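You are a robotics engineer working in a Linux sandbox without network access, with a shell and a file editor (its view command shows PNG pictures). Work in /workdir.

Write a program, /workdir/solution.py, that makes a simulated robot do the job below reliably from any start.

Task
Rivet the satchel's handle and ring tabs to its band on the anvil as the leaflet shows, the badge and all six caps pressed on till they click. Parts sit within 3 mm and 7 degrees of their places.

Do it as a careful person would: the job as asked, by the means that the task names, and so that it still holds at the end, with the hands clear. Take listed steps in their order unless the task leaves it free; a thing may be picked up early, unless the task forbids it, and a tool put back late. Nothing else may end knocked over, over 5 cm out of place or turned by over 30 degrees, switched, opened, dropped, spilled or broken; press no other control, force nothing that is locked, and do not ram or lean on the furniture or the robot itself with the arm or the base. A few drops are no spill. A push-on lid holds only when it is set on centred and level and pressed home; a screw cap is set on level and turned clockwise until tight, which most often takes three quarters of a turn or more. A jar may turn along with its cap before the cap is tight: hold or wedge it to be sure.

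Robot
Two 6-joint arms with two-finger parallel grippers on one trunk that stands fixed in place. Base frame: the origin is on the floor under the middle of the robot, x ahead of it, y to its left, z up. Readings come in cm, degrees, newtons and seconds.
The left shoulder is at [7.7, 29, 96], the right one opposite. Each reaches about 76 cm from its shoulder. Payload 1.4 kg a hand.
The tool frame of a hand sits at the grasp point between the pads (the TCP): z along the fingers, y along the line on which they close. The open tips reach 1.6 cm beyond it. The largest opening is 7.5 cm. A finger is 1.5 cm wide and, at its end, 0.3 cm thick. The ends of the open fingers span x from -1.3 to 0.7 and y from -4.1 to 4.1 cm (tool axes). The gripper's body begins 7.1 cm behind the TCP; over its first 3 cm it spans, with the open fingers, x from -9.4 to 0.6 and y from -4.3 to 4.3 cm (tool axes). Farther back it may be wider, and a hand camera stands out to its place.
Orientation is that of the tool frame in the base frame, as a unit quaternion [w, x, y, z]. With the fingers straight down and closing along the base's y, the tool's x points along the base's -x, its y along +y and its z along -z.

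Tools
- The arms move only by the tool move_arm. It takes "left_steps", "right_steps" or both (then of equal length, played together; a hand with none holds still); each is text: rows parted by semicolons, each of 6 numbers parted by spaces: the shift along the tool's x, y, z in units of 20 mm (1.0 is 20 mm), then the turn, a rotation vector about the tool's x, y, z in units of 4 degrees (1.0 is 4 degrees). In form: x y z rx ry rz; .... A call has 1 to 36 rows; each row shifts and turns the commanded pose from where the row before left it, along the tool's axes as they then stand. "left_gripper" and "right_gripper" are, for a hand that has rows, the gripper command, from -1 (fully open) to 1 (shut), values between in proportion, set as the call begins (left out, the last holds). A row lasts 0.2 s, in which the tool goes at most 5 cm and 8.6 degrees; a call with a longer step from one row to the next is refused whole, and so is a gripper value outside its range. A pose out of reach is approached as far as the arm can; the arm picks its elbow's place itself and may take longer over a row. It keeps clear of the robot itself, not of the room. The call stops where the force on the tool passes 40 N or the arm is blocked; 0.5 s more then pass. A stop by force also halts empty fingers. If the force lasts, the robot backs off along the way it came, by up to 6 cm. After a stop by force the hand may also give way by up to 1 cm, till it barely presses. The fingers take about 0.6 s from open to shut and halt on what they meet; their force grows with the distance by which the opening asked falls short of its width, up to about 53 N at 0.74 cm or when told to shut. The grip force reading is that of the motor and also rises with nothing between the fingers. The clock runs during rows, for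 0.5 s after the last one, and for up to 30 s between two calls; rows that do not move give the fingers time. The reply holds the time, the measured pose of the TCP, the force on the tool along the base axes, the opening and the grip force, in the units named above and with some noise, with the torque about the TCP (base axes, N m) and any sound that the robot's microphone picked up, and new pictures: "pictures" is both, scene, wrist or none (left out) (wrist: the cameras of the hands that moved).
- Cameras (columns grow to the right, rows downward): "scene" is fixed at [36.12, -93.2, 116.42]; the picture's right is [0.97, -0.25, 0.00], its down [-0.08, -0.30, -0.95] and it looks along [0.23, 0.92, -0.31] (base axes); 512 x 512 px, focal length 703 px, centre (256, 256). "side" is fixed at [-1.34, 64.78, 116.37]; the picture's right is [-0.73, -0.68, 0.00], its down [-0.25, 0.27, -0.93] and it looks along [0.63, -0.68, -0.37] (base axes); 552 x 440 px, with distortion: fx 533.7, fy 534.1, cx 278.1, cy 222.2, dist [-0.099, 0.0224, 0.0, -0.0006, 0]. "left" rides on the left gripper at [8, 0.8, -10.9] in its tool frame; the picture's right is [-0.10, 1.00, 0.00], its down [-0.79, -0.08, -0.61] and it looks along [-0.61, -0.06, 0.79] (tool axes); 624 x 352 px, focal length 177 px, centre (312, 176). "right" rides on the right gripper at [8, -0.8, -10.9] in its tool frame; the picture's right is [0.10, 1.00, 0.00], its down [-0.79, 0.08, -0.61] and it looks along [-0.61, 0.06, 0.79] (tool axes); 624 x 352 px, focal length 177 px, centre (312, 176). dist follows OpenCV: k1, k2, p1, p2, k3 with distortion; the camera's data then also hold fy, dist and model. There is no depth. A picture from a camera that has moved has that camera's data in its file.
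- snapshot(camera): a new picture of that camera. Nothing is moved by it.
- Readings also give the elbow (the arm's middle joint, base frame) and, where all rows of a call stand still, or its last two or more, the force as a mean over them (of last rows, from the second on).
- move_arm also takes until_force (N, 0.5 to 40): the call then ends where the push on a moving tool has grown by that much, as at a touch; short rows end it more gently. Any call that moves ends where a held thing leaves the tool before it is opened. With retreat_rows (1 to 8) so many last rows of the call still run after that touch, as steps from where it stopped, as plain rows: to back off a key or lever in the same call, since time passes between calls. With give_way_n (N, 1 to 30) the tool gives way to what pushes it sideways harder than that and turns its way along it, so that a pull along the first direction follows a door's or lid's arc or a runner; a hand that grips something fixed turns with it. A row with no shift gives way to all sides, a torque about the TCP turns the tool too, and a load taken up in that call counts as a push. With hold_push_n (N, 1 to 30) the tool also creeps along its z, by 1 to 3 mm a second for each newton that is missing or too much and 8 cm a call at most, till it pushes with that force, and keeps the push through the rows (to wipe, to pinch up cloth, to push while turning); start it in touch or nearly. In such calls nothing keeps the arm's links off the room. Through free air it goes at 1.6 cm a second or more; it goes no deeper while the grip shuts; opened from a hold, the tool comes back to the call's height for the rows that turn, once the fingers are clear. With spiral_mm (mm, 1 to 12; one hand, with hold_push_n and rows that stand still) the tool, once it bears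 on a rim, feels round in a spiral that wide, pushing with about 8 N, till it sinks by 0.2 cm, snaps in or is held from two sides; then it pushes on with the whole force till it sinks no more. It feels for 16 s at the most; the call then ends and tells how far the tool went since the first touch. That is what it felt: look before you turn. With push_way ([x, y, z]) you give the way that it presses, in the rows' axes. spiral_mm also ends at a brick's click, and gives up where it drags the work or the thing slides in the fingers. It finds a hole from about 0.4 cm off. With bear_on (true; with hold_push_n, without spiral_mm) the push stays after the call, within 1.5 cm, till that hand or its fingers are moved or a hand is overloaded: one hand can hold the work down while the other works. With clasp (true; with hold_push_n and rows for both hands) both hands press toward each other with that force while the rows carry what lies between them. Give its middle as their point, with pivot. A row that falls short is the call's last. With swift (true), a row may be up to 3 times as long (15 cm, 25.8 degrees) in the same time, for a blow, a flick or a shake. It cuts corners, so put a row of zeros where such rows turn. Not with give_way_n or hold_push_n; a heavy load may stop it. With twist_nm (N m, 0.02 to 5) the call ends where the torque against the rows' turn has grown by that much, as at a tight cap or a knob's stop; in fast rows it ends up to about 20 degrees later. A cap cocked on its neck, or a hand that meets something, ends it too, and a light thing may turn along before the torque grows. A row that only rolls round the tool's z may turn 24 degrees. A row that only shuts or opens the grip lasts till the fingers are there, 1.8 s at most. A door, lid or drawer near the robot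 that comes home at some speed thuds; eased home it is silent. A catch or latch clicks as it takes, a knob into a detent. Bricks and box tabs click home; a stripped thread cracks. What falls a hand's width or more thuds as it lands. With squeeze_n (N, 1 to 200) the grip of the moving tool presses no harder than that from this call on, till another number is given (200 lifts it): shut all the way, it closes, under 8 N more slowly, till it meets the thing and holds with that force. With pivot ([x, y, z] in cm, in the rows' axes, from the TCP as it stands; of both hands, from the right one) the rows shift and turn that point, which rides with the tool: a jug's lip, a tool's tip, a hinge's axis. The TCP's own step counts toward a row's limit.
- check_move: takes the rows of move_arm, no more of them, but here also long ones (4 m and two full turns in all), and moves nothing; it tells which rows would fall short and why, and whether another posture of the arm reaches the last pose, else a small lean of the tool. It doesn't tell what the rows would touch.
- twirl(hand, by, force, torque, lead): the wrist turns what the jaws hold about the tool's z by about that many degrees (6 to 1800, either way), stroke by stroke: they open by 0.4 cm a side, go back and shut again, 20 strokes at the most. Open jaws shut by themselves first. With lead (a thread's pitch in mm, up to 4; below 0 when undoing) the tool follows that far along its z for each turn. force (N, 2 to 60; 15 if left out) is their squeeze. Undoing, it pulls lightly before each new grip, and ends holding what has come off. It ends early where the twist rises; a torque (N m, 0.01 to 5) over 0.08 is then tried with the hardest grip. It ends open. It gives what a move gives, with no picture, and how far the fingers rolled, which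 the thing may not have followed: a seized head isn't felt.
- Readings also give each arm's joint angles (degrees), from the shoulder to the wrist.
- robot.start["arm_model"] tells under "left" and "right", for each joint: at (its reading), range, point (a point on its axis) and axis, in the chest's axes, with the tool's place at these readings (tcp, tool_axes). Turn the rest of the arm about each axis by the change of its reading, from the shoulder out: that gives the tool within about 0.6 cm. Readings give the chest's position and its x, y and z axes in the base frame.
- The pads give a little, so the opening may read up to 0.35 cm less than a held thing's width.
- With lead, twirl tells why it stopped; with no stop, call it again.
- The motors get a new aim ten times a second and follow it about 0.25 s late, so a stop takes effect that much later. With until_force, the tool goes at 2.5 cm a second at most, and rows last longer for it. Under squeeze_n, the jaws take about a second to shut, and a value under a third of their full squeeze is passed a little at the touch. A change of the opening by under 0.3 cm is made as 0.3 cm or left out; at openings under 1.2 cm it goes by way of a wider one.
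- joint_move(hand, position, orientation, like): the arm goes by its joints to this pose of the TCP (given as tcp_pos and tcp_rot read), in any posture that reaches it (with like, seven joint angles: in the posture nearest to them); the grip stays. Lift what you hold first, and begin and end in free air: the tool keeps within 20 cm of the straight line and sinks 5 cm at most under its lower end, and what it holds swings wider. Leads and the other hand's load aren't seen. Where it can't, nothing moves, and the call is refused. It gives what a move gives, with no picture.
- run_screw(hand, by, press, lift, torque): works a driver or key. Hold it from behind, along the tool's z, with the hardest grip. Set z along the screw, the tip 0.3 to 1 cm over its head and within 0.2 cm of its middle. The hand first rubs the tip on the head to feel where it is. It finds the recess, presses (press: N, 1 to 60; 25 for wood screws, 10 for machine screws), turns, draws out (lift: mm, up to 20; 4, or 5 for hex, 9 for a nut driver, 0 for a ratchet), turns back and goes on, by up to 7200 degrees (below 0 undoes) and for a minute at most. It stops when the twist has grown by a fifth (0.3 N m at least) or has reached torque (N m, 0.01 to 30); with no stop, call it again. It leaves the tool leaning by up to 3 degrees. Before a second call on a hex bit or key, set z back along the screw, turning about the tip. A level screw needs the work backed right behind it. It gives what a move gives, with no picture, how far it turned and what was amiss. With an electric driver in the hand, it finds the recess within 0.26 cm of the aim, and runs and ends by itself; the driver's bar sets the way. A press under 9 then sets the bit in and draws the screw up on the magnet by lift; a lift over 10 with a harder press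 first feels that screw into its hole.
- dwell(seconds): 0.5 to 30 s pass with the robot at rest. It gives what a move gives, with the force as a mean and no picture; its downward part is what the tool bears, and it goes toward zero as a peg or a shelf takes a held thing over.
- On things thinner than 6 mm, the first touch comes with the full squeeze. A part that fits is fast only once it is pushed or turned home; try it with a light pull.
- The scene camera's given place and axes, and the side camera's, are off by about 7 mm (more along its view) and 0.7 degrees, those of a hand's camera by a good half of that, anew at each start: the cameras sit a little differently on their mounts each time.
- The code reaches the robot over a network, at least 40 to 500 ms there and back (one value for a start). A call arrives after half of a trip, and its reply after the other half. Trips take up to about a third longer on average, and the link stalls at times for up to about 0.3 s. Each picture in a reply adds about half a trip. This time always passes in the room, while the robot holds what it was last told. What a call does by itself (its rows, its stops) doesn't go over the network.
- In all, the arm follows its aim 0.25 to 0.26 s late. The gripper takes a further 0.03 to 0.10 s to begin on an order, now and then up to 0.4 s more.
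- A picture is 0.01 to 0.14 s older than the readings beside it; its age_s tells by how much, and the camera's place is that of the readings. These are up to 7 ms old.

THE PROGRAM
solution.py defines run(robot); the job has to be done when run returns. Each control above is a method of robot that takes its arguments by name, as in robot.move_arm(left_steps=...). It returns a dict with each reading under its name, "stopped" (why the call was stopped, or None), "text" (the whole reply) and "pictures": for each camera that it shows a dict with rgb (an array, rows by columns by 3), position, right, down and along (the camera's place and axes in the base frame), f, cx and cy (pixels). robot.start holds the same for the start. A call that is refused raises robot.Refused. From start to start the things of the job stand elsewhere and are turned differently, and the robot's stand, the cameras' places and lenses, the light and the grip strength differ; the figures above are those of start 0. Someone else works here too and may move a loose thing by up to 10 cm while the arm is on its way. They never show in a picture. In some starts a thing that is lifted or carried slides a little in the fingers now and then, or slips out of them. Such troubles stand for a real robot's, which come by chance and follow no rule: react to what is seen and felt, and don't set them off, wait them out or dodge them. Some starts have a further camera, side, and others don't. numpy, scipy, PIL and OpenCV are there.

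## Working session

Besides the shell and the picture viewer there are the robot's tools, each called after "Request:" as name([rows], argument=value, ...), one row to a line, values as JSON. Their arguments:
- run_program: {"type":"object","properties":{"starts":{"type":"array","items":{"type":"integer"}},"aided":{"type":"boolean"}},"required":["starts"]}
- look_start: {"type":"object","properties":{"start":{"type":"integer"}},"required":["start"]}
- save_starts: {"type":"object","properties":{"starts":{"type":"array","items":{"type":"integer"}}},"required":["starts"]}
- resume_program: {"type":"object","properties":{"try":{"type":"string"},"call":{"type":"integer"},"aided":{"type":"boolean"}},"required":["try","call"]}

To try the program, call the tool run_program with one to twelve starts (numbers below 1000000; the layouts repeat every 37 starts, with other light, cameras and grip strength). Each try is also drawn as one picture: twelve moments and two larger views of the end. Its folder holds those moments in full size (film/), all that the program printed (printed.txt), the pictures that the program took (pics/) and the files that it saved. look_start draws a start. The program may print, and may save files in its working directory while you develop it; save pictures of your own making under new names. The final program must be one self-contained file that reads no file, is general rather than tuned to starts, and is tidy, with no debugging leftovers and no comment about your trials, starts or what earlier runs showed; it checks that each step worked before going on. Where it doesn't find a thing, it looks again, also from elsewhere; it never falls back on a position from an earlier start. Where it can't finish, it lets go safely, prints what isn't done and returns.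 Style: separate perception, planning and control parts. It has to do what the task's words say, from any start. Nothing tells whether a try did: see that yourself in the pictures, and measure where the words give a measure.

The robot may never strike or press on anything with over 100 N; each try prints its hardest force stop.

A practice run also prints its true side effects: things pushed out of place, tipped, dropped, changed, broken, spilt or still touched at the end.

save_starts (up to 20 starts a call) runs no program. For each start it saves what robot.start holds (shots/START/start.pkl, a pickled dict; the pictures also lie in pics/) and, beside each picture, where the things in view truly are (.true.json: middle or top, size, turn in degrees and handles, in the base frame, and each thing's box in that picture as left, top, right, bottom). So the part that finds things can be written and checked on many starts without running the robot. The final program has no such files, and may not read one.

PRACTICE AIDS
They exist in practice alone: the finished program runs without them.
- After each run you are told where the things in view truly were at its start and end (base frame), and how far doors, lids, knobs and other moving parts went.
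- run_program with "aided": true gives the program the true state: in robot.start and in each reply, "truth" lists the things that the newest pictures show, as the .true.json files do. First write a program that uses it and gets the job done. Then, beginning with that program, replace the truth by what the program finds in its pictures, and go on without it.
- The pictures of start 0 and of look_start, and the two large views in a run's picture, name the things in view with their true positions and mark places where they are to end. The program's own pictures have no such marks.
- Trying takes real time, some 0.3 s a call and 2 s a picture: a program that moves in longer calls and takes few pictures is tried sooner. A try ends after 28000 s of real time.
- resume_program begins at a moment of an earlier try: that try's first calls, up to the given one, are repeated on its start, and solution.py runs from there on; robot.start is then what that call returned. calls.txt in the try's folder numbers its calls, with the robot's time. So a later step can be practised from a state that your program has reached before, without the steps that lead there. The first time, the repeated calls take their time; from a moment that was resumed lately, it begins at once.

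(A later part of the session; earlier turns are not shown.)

```bash
cd /workdir && cat src/50_hands.py
```

```text
class Astray(Trouble):
    """Parts are not where, or not what, they were thought to be."""

    def __init__(self, bodies, place):
        super().__init__("a %s is not where it should be" % bodies[0].shape.name)
        self.bodies, self.place = bodies, place


class Hands:
    """Takes parts up and sets them down, with the pictures guiding the arms."""

    SQUEEZE, FIRM_SQUEEZE, TOUCH = 30, 50, 3.6  # the forces of grips and of a dab, in N

    def __init__(self, robot):
        self.arms = {hand: Arm(robot, hand) for hand in ("right", "left")}
        self.arm = self.arms["left"]
        self.scene = self.planner = self.watch = None
        self.held = self.transfer = self.width = None
        self.first_hold = self.hold = None  # the held part's pose in the tool frame: at first, and since it last slid

    @property
    def snaps(self):
        return sum(arm.snaps for arm in self.arms.values())

    def headroom(self):
        """The height above which the way is free, and the corners of the hand and its load."""
        floor = TABLE + 10 if self.scene is None else self.scene.top() + 2
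        load = [apply(self.held.pose, self.held.shape.corners)] if self.held else []
        return floor, np.vstack([gripper(LOOKING).corners, *load])

    def go(self, target, **options):
        self.arm.travel(target, *self.headroom(), **options)

    def park(self):
        self.go(station(self.arm.eye, *PARKED))

    def use(self, eye):
        """Makes this eye's arm the working one, and takes the other out of its way."""
        if self.arm.eye is not eye:
            self.park()
        self.arm = self.arms[eye.hand]
        return self.arm

    def can_go(self, eye, *targets):
        return self.use(eye).can_travel(targets, *self.headroom())

    def first_possible(self, transfers):
        """The first of the transfers that the robot would let its arm make, or None."""
        refused = []
        for transfer in itertools.takewhile(lambda _: len(refused) < 40, itertools.islice(transfers, 400)):
            targets = np.array([transfer.start, transfer.goal]) @ transfer.grasp.fingers
            if all(eye is not transfer.eye or abs(targets - other)[:, :3, :3].max() > 0.2
                   or abs(targets - other).max() > 3 for eye, other in refused):
                if self.can_go(transfer.eye, *targets):
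                    return transfer
                refused.append((transfer.eye, targets))
        return None

    def tour(self):
        """Views of the whole table from well above it."""
        views = []
        for arm in self.arms.values():
            self.use(arm.eye)
            for stop in TOUR:
                self.go(station(arm.eye, *stop), rest=4, opening=7.5, look=True)
                views.append(arm.view())
        return views

    def see(self, trust=1.0):
        view = self.watch.add(self.arm.view())
        self.arm.drift = self.arm.drift + trust * (view.slack - self.arm.drift)
        keep(view, self)  #D
        return view

    def visit(self, target, unsure=(), **options):
        """Goes to the target and has a first look from there."""
        self.go(target, look=True, **options)
        self.watch = Watch(self.scene, unsure)
        return self.see()

    def look_round(self, place, count, unsure=(), along=0 * Z):
        """Up to so many near views of a place, from different sides, or else along a direction."""
        views, self.watch = [], Watch(self.scene, unsure)
        for _ in range(count):
            options = heapq.merge(*(self.planner.view_poses(arm.eye, place, unsure, views, along, 3 * (arm is not self.arm))
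                                    for arm in self.arms.values()), key=lambda option: option[0])
            for _, eye, target in itertools.islice(options, 30):
                if self.can_go(eye, target):
                    self.go(target, opening=LOOKING, look=True)
                    views.append(self.see())
                    break
        return views

    def approach(self, body, transfer):
        """Brings the open fingers round a part."""
        arm, grasp = self.use(transfer.eye), transfer.grasp
        body.pose = transfer.start

        def above(height):
            return shifted(body.pose @ grasp.fingers, height * Z)

        def gap():
            return clearance(gripper(round(grasp.opening, 1)), above(0), self.scene.standing(body))

        planned_gap = gap()
        views = [self.visit(above(3), [body], opening=grasp.opening)]
        refind(body, views, self.scene.bodies())
        print(' seen', twist_between(transfer.start, body.pose), body.fits, TR(arm, body))  #D
        if belies(views[0], body, self.scene.bodies(), 7 if body.shape.radius < 5 else -1):
            raise Astray([body], transfer.start[:3, 3])
        arm.reach(above(2), 1)
        arm.reach(above(1.2), 0.6, look=True)
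        views.append(self.see())
        refine(body, views, self.scene.bodies(), (2, 1.5))
        if gap() < min(0.05, planned_gap - 0.08):
            print('NO ROOM', gap(), planned_gap)  #D
            raise Astray([body], transfer.start[:3, 3])
        arm.reach(above(0.5), 0.5)
        arm.reach(above(0), 0.4)
        miss = arm.settle(above(0), 0.12)
        print(' at grasp err', twist_between(above(0), arm.fingers), arm.force)  #D
        if miss > 0.5:
            raise Astray([body], body.place)
        if body.shape is POST and grasp.width < 1 and arm.force[2] > 4 and gap() > 0.35:  # down on the table, so too low
            arm.reach(shifted(arm.fingers, 0.7 * Z))
            print(' raised', twist_between(above(0), arm.fingers), arm.force)  #D

    def pick(self, body, transfer):
        self.approach(body, transfer)
        self.shut_on(body, transfer.grasp)
        self.transfer = transfer
        self.arm.lift(2.5)
        self.check_grip()

    def swivel(self, body, transfer):
        """Turns a part that is fast at its origin until it is turned as the transfer's goal is."""
        self.approach(body, transfer)
        arm, start = self.arm, body.pose
        turn = twist_between(start, transfer.goal)[5]
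        arm.grip(0, self.SQUEEZE)
        print('  swivel', turn, arm.opening)  #D
        fingers = inverse(start) @ arm.fingers
        for share in (0.5, 1):
            arm.reach(start @ pose(turn=share * turn * Z) @ fingers, rest=3)
            print('  turned', twist_between(start @ fingers, arm.fingers), arm.force, TR(arm, body))  #D
        arm.grip(transfer.grasp.opening)

    def shut_on(self, body, grasp):
        """Shuts the fingers on a part and finds how it sits between them."""
        arm = self.arm
        squeeze = self.FIRM_SQUEEZE if body.shape is HANDLE else self.SQUEEZE
        arm.grip(0, squeeze, look=True)
        if body.shape is POST and arm.opening > grasp.width + 0.3:  # on the head instead of the shaft
            print(' shut on head', arm.opening)  #D
            arm.grip(grasp.opening)
            arm.lift(0.7)
            arm.grip(0, squeeze, look=True)
        print(' shut w %.2f of %.2f' % (arm.opening, grasp.width), said(arm))  #D
        view, stood = self.see(), body.pose
        held = inverse(view.fingers) @ stood
        body.pose, body.holder = shifted(held, -apply(held, grasp.point_in_part)[1] * Y), arm.eye
        track_shutting(body, view, self.scene.bodies())
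        print('  in hand', twist_between(held, body.pose), 'w', self.arm.opening, terr(self.arm, body, view))  #D
        if not 0.75 * grasp.width - 0.1 < arm.opening < grasp.width + 0.3 or belies(view, body, self.scene.bodies(), 40):
            body.pose, body.holder = stood, None
            arm.grip(grasp.opening)
            raise Astray([body], body.place)
        if body in self.scene.loose:
            body.berth = stood
        self.held, self.first_hold, self.hold, self.width = body, body.pose, body.pose, arm.opening

    def check_grip(self):
        """Makes sure that the part is still between the fingers."""
        if self.arm.opening < 0.5 * self.width:
            body, self.held = self.held, None
            print('LOST', body.shape.name, self.arm.opening, self.arm.fingers[:3, 3], said(self.arm), TR(self.arm, body))  #D
            raise Astray([body], self.arm.fingers[:3, 3])

    def check_hold(self, view):
        """Finds how the part sits between the fingers now."""
        self.check_grip()
        body = self.held
        body.pose = self.hold
        track(body, view, self.scene.bodies(), self.first_hold)
        print('  in hand', body.fits, twist_between(self.hold, body.pose), 'w', self.arm.opening, terr(self.arm, body, view))  #D
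        if norm(apply(body.pose, body.shape.outermost) - apply(self.hold, body.shape.outermost)).max() > 0.15:
            self.hold = body.pose

    def carrying(self, goal):
        """The pose of the fingers that brings the held part to the goal."""
        body, transfer = self.held, self.transfer
        fingers = goal @ inverse(body.pose)
        if body.shape in ROUND:
            spin = turn_of(transfer.goal @ transfer.grasp.fingers @ inverse(fingers)) @ goal[:3, 2]
            fingers = goal @ pose(turn=spin * Z) @ inverse(body.pose)
        return fingers

    def carry(self, aside=0 * Z):
        """Brings the held part to well above its goal."""
        self.check_hold(self.visit(self.carrying(shifted(self.transfer.goal, 3 * Z + aside))))

    def come_down(self, goal, height):
        """Brings the held part down to this height over goal() in short steps, learning the arm's lag."""
        for step, extra in enumerate((1.0, 0.6, 0.3, 0.0)):
            self.arm.reach(self.carrying(shifted(goal(), (height + extra) * Z)), max(1 / (step + 1), 0.4), look=step == 2)
            if step == 2:
                self.check_hold(self.see())

    def dab(self, goal, gain, sink=0.0):
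        """Sets the held part down lightly at the goal, or as much lower as it may sink, and learns
        this share of the miss; tells whether the part came to rest there. A post or cap hides its
        place, so only the other parts are looked at."""
        arm, target, look = self.arm, self.carrying(goal), self.held.shape not in ROUND
        bearing = apply(goal, self.transfer.grasp.point_in_part * (self.held.shape.radius > 5))
        smooth = arm.touch(shifted(target, -sink * Z), bearing, self.TOUCH - 4.5 * sink, 0.3 + sink, look=look)
        self.check_grip()
        miss = twist_between(target, arm.fingers)
        arm.allow_for(gain * miss * smooth)
        if not smooth:
            print('   KICK', said(arm))  #D
            return False
        if look:
            self.watch = Watch(self.scene)
            self.check_hold(self.see(0.5))
        print('   dab', miss[:3], 'seen', twist_between(goal, (VV[-1] if look else arm).fingers @ self.held.pose), 'h %.2f' % self.height(), arm.force.round(1), *said(arm))  #D
        return norm(miss[:2]) < 0.6

    def seen_pose(self):
        """The pose of the held part in the latest picture."""
        return outer_frame(self.watch.views[-1], self.held)

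    def height(self):
        """How high the held part is by the joints' readings alone, which tell small changes best."""
        return apply(self.arm.eye.fingers(self.arm.joints), self.hold[:3, 3])[2]

    def count_level(self, level):
        """Counts the held part as slid along the line of sight until it is at this height; a picture
        tells least how far off it is."""
        fingers, body = self.arm.fingers, self.held
        rise = level - apply(fingers, body.place)[2]
        ray = unit(apply(fingers, body.place) - (fingers @ inverse(self.arm.eye.grip))[:3, 3])
        shift = ray * np.clip(rise, -0.6, 0.6) * ray[2] / (ray[2] ** 2 + 0.17)
        self.hold = body.pose = shifted(body.pose, (*shift[:2], rise) @ fingers[:3, :3])
        print('   levelled', shift, terr(self.arm, self.held, VV[-1]))  #D

    def offsets(self, goal, points):
        """How far these points of the held part are from their places at the goal."""
        return apply(self.arm.fingers @ self.held.pose, points) - apply(goal, points)

    def feel_round(self, entry, ends, sink, has_entered, tried):
        """Dabs round entry() some times, and notes where; tells whether the held part has entered."""
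        for attempt in range(8):
            if not self.dab(shifted(entry(), likeliest(tried)), max(0.25, 0.6 / (1 + 0.5 * attempt)), sink):
                break
            if has_entered():
                print('  DABS', self.held.shape.name, self.arm.hand, self.offsets(entry(), ends)[0], len(tried) + 1)  #D
                return True
            tried.append(max(self.offsets(entry(), ends), key=norm))
            print('    tried', tried[-1])  #D
        self.arm.back_off()
        return False

    def thread(self, entry, ends):
        """Feels for the posts' tips at entry() until these ends of the held part are well over them."""
        def has_entered():
            print('    ends', self.offsets(entry(), ends).ravel())  #D
            if ends.any() and norm(twist_between(self.first_hold, self.hold)[3:]) > 12:
                raise Trouble("the %s has turned between the fingers" % self.held.shape.name)
            return self.offsets(entry(), ends)[:, 2].max() < -0.25

        tried = []
        for _ in range(4):
            self.come_down(entry, 0.4)
            if self.feel_round(entry, ends, 0.45, has_entered, tried):
                return
        raise Trouble("the %s does not go over its posts" % self.held.shape.name)

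    def insert(self, entry, ends, depth, enough):
        """Feels for entry(), a hole of this depth, until the held part sinks by enough. If the hole
        is shallow or is not found at once, a dab beside it tells how high the part stands when it has missed."""
        def has_entered():
            misses.append(self.height())
            aside = norm((self.seen_pose() - entry())[:2, 3]) if self.held.shape is BADGE else 0
            return enough < np.median(misses[:-1]) - misses[-1] < 2 * depth and aside < 0.13

        place, shallow = entry()[:3, 3], depth < 0.3
        outward = unit((place - self.arm.kinematics.base) * [1, 1, 0])
        beside = (0.45 if shallow else 0.35) * outward * (1 if outward @ (self.scene.anvil.place - place) > 0.5 else -1)
        # A post comes down a little beyond where it is seen, the more so the more the hand is tilted.
        beyond = (0.06 * outward + 0.17 * self.arm.fingers[:3, 2] * [1, 1, 0]) * (self.held.shape is POST)
        tried = []
        for probing in (shallow, True, True, True):
            self.come_down(lambda: shifted(entry(), beside * probing), 0.4)
            if probing and not self.dab(shifted(entry(), beside), 0.6):
                self.arm.back_off()
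                continue
            if shallow:
                self.count_level(place[2])
            level = self.offsets(entry(), ends)[:, 2].mean()
            tried = [offset for offset in tried if offset[2] > level - enough]
            misses = [self.height() - (0 if probing else level + 0.13)]
            if self.feel_round(lambda: shifted(entry(), -beyond), ends, depth + 0.05, has_entered, tried):
                return
        raise Trouble("the %s does not go into its place" % self.held.shape.name)

    def press_held(self):
        """Presses the held part on where it stands."""
        arm = self.arm
        target = arm.fingers
        snapped = arm.press(target, apply(target, self.held.place), 0.5)
        print('  SNAPHELD', self.held.shape.name, snapped, round(arm.last_force), 'tilt %.0f' % angle_between(target[:3, 2], -Z), 'r %.0f' % norm((target[:3, 3] - arm.kinematics.base)[:2]), 'w', arm.opening, twist_between(target, arm.fingers))  #D
        if not snapped and arm.opening > 0.5 * self.width:
            self.planner.strong_reach[arm.eye] -= 4
            raise Trouble("the %s does not snap on" % self.held.shape.name)

    def let_go(self):
        arm, body = self.arm, self.held
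        body.pose, body.holder, self.held = arm.fingers @ body.pose, None, None
        arm.reach(shifted(arm.fingers, 0.25 * Z))  # friction holds the hand still; it only stops leaning
        arm.grip(self.width + 0.9)
        arm.lift(3)

    def set_down(self):
        """Lets the held part go at its goal, where that needs no fitting."""
        body, goal = self.held, self.transfer.goal
        self.come_down(lambda: goal, 0.1)
        self.arm.settle(self.carrying(shifted(goal, 0.05 * Z)), 0.4, 0.06, 4)
        self.let_go()
        body.pose = levelled(body.pose, goal)

    def press_home(self, body):
        """Presses on a part with the fingertips; tells whether it has snapped."""
        push = self.first_possible(self.planner.pushes(body))
        if push is None:
            raise Trouble("no hand gets at the %s" % body.shape.name)
        arm = self.arm
        print('PUSH', plan_text(body, push), 'r %.0f' % norm((body.place - arm.kinematics.base)[:2]))  #D

        def above(height):
            return shifted(push.goal @ push.grasp.fingers, body.place - push.goal[:3, 3] + height * Z)

        self.visit(above(2.5), opening=0.35, squeeze_n=200)
        for step, height in enumerate((1.6, 1.1, 0.7)):
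            arm.reach(above(height), 1 / (step + 1), look=step == 1)
            if step == 1:
                self.see()
        top = body.place + body.shape.corners[:, 2].max() * Z
        for _ in range(6):
            arm.touch(above(0), top, self.TOUCH)
            error = twist_between(above(0), arm.fingers)
            print('   on top', error[:3], arm.force, arm.opening)  #D
            if norm(error[:2]) < 0.15:
                break
            arm.allow_for(0.5 * error)
        if norm(error[:3]) > 0.45 or arm.opening > 0.8:
            raise Trouble("the fingertips do not get onto the %s" % body.shape.name)
        snapped = arm.press(shifted(above(0), error[:3]), top, 0.35)
        print('  SNAP', body.shape.name, snapped, round(arm.last_force))  #D
        arm.lift(2.5)
        return snapped
```

```bash
cd /workdir && cat src/60_job.py
```

```text
# =============================================================================================
# The job
# =============================================================================================

POST_TIP = POST_LENGTH - DIMPLE_DEPTH  # above the anvil's top

# How far a part sinks unforced when it has found its place, and how much of that proves it.
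SINKINGS = {POST: (DIMPLE_DEPTH, 0.11), BADGE: (0.16, 0.07), CAP: (0.4, 0.2)}


class Unreachable(Trouble):
    """No hand gets at a part."""


class Hopeless(Exception):
    """The job cannot be finished."""


class Job:
    """Fills the slots in the leaflet's order, and checks each step before the next."""

    PATIENCE, TIME_LIMIT = 14, 8000  # tries and recoveries for one step; seconds for them all

    def __init__(self, robot):
        self.hands = Hands(robot)
        self.snaps = 0  # how many had been heard when the last step was done
        self.steps = leaflet_steps()
        self.slots = [slot for step in self.steps for slot in step]
        self.scene = self.planner = None

    # ---- Knowing where the parts are

    def survey(self):
        views = self.hands.tour()
        self.scene = self.hands.scene = read_scene(views)
        self.planner = self.hands.planner = Planner(self.scene, [arm.eye for arm in self.hands.arms.values()])
        for place in self.planner.sweep_places():
            views += self.hands.look_round(self.planner.lookout(place), 2)
        self.scene.hints = []
        self.take_stock(views)
        recalibrate(self.scene, views)
        dump(dict(sc=self.scene, V=views), 'survey.pkl'); stock(self)  #D
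        self.search(self.scene.anvil.place)

    def take_stock(self, views):
        """Looks in the views for all the missing parts, and closely at the doubtful ones."""
        plan = Plan(views, self.scene.bench, [self.scene.anvil, *self.scene.placed])
        find_missing_parts(self.scene, plan)
        for _ in range(3):
            find_missing_rivets(self.scene, plan)
            if not self.scene.doubtful():
                break
            for body in self.scene.doubtful():
                self.examine(body)

    def search(self, place):
        """Looks for the missing parts, first round a place and then farther off, until all are found."""
        scene = self.scene
        places = [place, *sorted(self.planner.sweep_places(), key=lambda other: norm(other - place))]
        views, visited = [], []
        while places and len(visited) < 12 and not scene.complete():
            hints = [hint for hint in scene.hints if all(norm((hint - spot)[:2]) > 4 for spot in visited)]
            visited.append(hints[0] if hints else places.pop(0))
            views += self.hands.look_round(self.planner.lookout(visited[-1]), 3)
            if views:
                self.take_stock(views)
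        if not scene.complete():
            self.take_stock(views + self.hands.tour())
        for body in sorted(scene.ghosts, key=scene.ghosts.get, reverse=True):
            if scene.ghosts[body] > 0.5 and scene.missing(body.shape):
                scene.loose.append(body)
        scene.hints, scene.ghosts = [], {}
        stock(self)  #D

    def examine(self, body):
        """Looks closely at a loose small part, to be sure what it is and how it lies; tells whether it is there."""
        blockers, supports = self.scene.standing(body), self.scene.supports()
        views = self.hands.look_round(body.middle, 3, [body])
        score, found = reidentify(body, views, blockers, supports) if views else (min(body.certainty, 1), body)
        if score > 0.4 and found.shape is CAP and 35 < tilt_of(found.pose) < 140 and all(
                bore_shows(view, found) < 0.4 for view in views):
            views += self.hands.look_round(found.middle, 1, [body], found.pose[:3, 2])
            score, found = reidentify(found, views, blockers, supports)
        print('EXAMINED', describe((min(body.certainty, 9), body)), '->', describe((score, found)), len(views), TR(self.hands.arm, found), 'call', self.hands.arm.robot.n)  #D
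        self.scene.forget(body)
        score *= not doubles(found, blockers)
        if score > 0.7:
            self.scene.loose.append(found)
        else:
            self.scene.ghosts.update({body: 0, found: score})
        return score > 0.7

    # ---- Moving the parts

    def relay(self, body, transfers):
        """Moves a part to another place on the table."""
        transfer = self.hands.first_possible(transfers)
        if transfer is None:
            raise Unreachable("no hand gets at a %s" % body.shape.name)
        print('RELAY', plan_text(body, transfer), 'tilt %.0f -> %.0f' % (tilt_of(body.pose), tilt_of(transfer.goal)))  #D
        self.hands.pick(body, transfer)
        self.release_slot(body)
        self.deposit()

    def deposit(self):
        """Sets the held part down at its goal on the table, and sees how it has come to rest."""
        body = self.hands.held
        self.hands.carry()
        self.hands.set_down()
        if body.shape in SMALL and not self.examine(body):
            self.search(body.place)

    def put_away(self):
        """Lays the held part aside."""
        hands, transfer = self.hands, self.hands.transfer
        hands.check_grip()
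        self.release_slot(hands.held)
        options = self.planner.returns(hands.held, transfer.start, [transfer.grasp])
        transfer.goal = transfer.start
        hands.transfer = hands.first_possible(option for option in options if option.eye is transfer.eye) or transfer
        self.deposit()

    def release_slot(self, body):
        """Counts a part as loose."""
        self.scene.forget(body)
        self.scene.loose.append(body)
        body.sunk = -np.inf
        for slot in self.slots:
            if slot.part is body:
                slot.part, slot.done = None, False

    def shift(self, body, attempt=0):
        """Stands a fallen part up, or moves an upright one to where it gets to its slots more easily."""
        goals = [goal for slot in self.slots if slot.shape is body.shape and not slot.done for goal in slot.goals(self.scene)]
        fallen = tilt_of(body.pose) > 35
        self.relay(body, self.planner.rightings(body, 5 + 8 * attempt) if fallen else self.planner.stopovers(body, goals))

    def free(self, body, attempt):
        """Shifts a part or, if no hand gets at it, the nearest other one that may be in the way."""
        gaps = {other: norm(apply(other.pose, other.shape.edges) - body.place).min()
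                for other in self.scene.loose if other.shape in (*ROUND, *TALL) and other is not body}
        for each in [body, *sorted((other for other in gaps if gaps[other] < 7), key=gaps.get)]:
            with contextlib.suppress(Unreachable):
                return self.shift(each, attempt)
        raise Trouble("no hand gets at a %s" % body.shape.name)

    def make_way(self):
        """Moves the small parts that would be hard to get at later, as far as that can be done now."""
        finished = [Body(slot.shape, slot.goals(self.scene)[0]) for slot in self.slots if slot.shape in (BAND, *TALL)]
        passed = []
        for _ in range(36):
            body = next((body for body in self.scene.loose if body.shape in (TAB, *ROUND) and body not in passed), None)
            if body is None:
                return
            passed.append(body)
            if self.planner.needs_moving(body, finished):
                with contextlib.suppress(Unreachable):
                    self.shift(body)

    def take_for(self, slot):
        """Takes up the part that suits the slot best, after moving it about if need be."""
        goals = slot.goals(self.scene)
        for attempt in range(7):
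            parts = [slot.part] if slot.part else [body for body in self.scene.loose if body.shape is slot.shape]
            upright = [body for body in parts if tilt_of(body.pose) <= 35]
            if not parts:
                self.search(self.scene.anvil.place)
                if all(body.shape is not slot.shape for body in self.scene.loose):
                    break
            elif not upright:
                self.free(parts[0], attempt)
            else:
                costs = self.planner.outlook(slot.shape, [body.pose for body in upright], goals)
                upright = [upright[k] for k in np.argsort(costs)[:3]]
                options = heapq.merge(*(self.planner.deliveries(body, goals) for body in upright), key=lambda t: t.cost)
                transfer = self.hands.first_possible(options)
                cost = transfer.cost - transfer.crowding if transfer else np.inf
                if cost > (30 if slot.shape is BADGE else 9):
                    stopover = next(self.planner.stopovers(upright[0], goals), None)
                    if transfer is None or attempt < 2 and stopover and stopover.cost + 4 < cost:
                        self.free(upright[0], attempt)
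                        continue
                body = next(body for body in upright if body.pose is transfer.start)
                print('PLAN', str(slot)[4:25], plan_text(body, transfer))  #D
                self.hands.pick(body, transfer)
                return self.release_slot(body)
        raise Trouble("no %s can be taken up" % slot.shape.name)

    def fit(self, slot):
        """Puts the held part in its slot and lets it go."""
        hands, body, anvil = self.hands, self.hands.held, self.scene.anvil.pose

        def above(height):
            return lambda: shifted(slot.home(self.scene, hands.transfer.goal), height * Z)

        hands.carry(-2.5 * anvil[:3, 1] * (slot.shape in (STRIP, BAND)))
        if slot.shape in SINKINGS:
            depth, enough = SINKINGS[slot.shape]
            hands.insert(above(depth), slot.ends, depth, enough)
            if slot.shape is CAP:
                hands.press_held()
        else:
            hands.thread(above(POST_TIP - slot.height), slot.ends)
            hands.arm.reach(hands.carrying(above({STRIP: 0.6, BAND: 0.4}.get(slot.shape, 0.1))()))
        hands.let_go()
        self.scene.loose.remove(body)
        self.scene.placed.append(body)
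        slot.part, body.sunk = body, POST_HEAD if body.shape is POST else -np.inf

    # ---- Checking

    def look_at(self, slots):
        """Near views of the parts of neighbouring slots, or of both ends of a long one."""
        middle = np.mean([slot.along for slot in slots])
        places = [(middle, 3)] if slots[0].shape.radius < 5 else [(-9.6, 2), (9.6, 2)]
        views = [view for along, count in places for view in self.hands.look_round(
            self.scene.on_anvil(along, slots[0].height + 0.5)[:3, 3], count, [slot.part for slot in slots])]
        if not views:
            raise Trouble("%s cannot be looked at" % slots[0])
        return views

    def inspect(self, slots, views):
        """Returns those of the slots whose parts do not sit well."""
        homes = [slot.home(self.scene, slot.part.pose) for slot in slots]
        for slot, home in zip(slots, homes):
            slot.part.pose = home
        askew, lost = [], []
        for slot, home in zip(slots, homes):
            there = measure(slot.part, home, views, self.scene.bodies())
            print(' RESULT', str(slot)[4:25], 'q %.2f' % slot.part.match, twist_between(home, slot.part.pose), TR(self.hands.arm, slot.part), 'call', self.hands.arm.robot.n)  #D
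            if not there:
                lost.append(slot.part)
            elif sits_well(slot.part, home, slot.ends):
                measure_level(slot.part, home, views, self.scene.bodies())
            else:
                askew.append(slot)
        if lost:
            raise Astray(lost, homes[0][:3, 3])
        return askew

    def posts_stand(self, slot, views):
        """Whether all the posts show through the holes of this slot's part."""
        posts = [anchor.part for anchor in slot.anchors]
        for post in posts:
            measure_level(post, post.pose, views, self.scene.bodies())
        print(' POSTS', [gleams(post, views) for post in posts])  #D
        return all(gleams(post, views) for post in posts)

    def band_stays(self):
        """Whether the band, with all that is on it, is still on the anvil."""
        slot = next(slot for slot in self.slots if slot.shape is BAND)
        view = Watch(self.scene).add(self.hands.arm.view())
        return not belies(view, slot.part, self.scene.bodies(), 40) or measure(
            Body(BAND, slot.part.pose), slot.part.pose, self.look_at([slot]), self.scene.bodies(slot.part))

    # ---- The steps

    def fill_slots(self, slots):
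        for slot in slots:
            self.take_for(slot)
            self.fit(slot)

    def check(self, slots):
        """Tells whether the parts of a step are right; mends those that are not."""
        first = slots[0]
        if first.proud and self.hands.snaps > self.snaps:
            return True
        views = self.look_at(slots)
        askew = self.inspect(slots, views)
        if first.shape is STRIP and (askew or not self.posts_stand(first, views)):
            self.relay(first.part, self.planner.returns(first.part, first.part.pose, grasps_of(STRIP)))
            raise Trouble("the strip does not go over the posts")
        if first.proud and not askew and not self.hands.press_home(first.part):
            askew = slots
        self.fill_slots(askew)
        return not askew

    def try_step(self, slots):
        if slots is self.steps[0] or slots[0].shape in (STRIP, HANDLE):
            self.make_way()
        self.fill_slots([slot for slot in slots if slot.part is None])
        if self.check(slots):
            if slots[0].proud and not self.band_stays():
                for slot in self.slots:
                    slot.done = False
                raise Hopeless("the band has come off the anvil")
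            self.snaps = self.hands.snaps
            for slot in slots:
                slot.done = True
                if slot.proud:
                    slot.part.pose = shifted(slot.home(self.scene, slot.part.pose), -slot.proud * Z)
            print('STEP DONE', slots[0], 'call', self.hands.arm.robot.n, 'real %.0f' % (_time.time() - T0))  #D

    def straighten(self, slot):
        """Turns a riveted ring tab back into line if it has been pushed round; tells whether it is in line."""
        tab, home = slot.part, slot.home(self.scene, slot.part.pose)
        for attempt in range(5):
            with contextlib.suppress(Trouble):
                self.hands.arm.lift(3)
                turn = measure_swivel(tab, home, self.look_at([slot]), self.scene.bodies())
                print(' SWIVEL', str(slot)[4:25], 'q %.2f' % tab.match, twist_between(home, tab.pose), TR(self.hands.arm, tab), 'call', self.hands.arm.robot.n)  #D
                if turn < YAW_LEEWAY + 0.5 * attempt:
                    return True
                pinches = (each for each in self.planner.deliveries(tab, [home]) if each.grasp.width < 1)
                transfer = attempt < 4 and turn < np.inf and self.hands.first_possible(pinches)
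                if transfer:
                    print('PLAN swivel', plan_text(tab, transfer))  #D
                    self.hands.swivel(tab, transfer)
        return False

    def recover(self, trouble):
        """Frees the hand, finds what has gone astray, and has the top layer on the anvil checked again."""
        print('TROUBLE', trouble, 'call', self.hands.arm.robot.n)  #D
        self.planner.mishaps.append(self.hands.arm.fingers)
        self.hands.arm.lift(3)
        if isinstance(trouble, Astray):
            for body in trouble.bodies:
                self.release_slot(body)
                self.scene.forget(body)
        if self.hands.held:
            self.put_away()
        if not self.snaps:
            covers = [slot for slot in self.slots if slot.shape in (STRIP, BAND) and slot.part]
            for slot in covers[-1:] or self.slots:
                slot.done = False
        if isinstance(trouble, Astray):
            self.search(trouble.place)

    def work(self):
        self.survey()
        trouble, setbacks = None, collections.Counter()
        while not all(slot.done for slot in self.slots):
            step = next(step for step in self.steps if not all(slot.done for slot in step))
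            try:
                if trouble:
                    self.recover(trouble)
                else:
                    self.try_step(step)
                trouble = None
            except Trouble as new:
                trouble = new
            setbacks[step[0]] += not step[0].done
            if not step[0].done and (setbacks[step[0]] > self.PATIENCE or self.hands.arm.reply["time_s"] > self.TIME_LIMIT):
                raise Hopeless(trouble or "%s does not stay in its place" % step[0])
        for slot in self.slots:
            if slot.shape is TAB:
                DEV_TURN(self, slot)  #D
                slot.done = self.straighten(slot)

    def leave(self):
        """Lets go of what is held and takes the hands away."""
        for _ in range(3):
            with contextlib.suppress(Trouble):
                self.hands.arm.lift(3)
                if self.hands.held:
                    self.put_away()
                return self.hands.park()


def run(robot):
    robot = Recorder(robot)  #D
    job = Job(robot)
    try:
        job.work()
    except (Trouble, Hopeless) as trouble:
        print("Stopped: %s." % trouble)
    except Exception: print(_tb.format_exc())  #D
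    dump(dict(job=job), 'end.pkl')  #D
    job.leave()
    for slot in job.slots:
        if not slot.done:
            print("Not done: %s." % slot)
```

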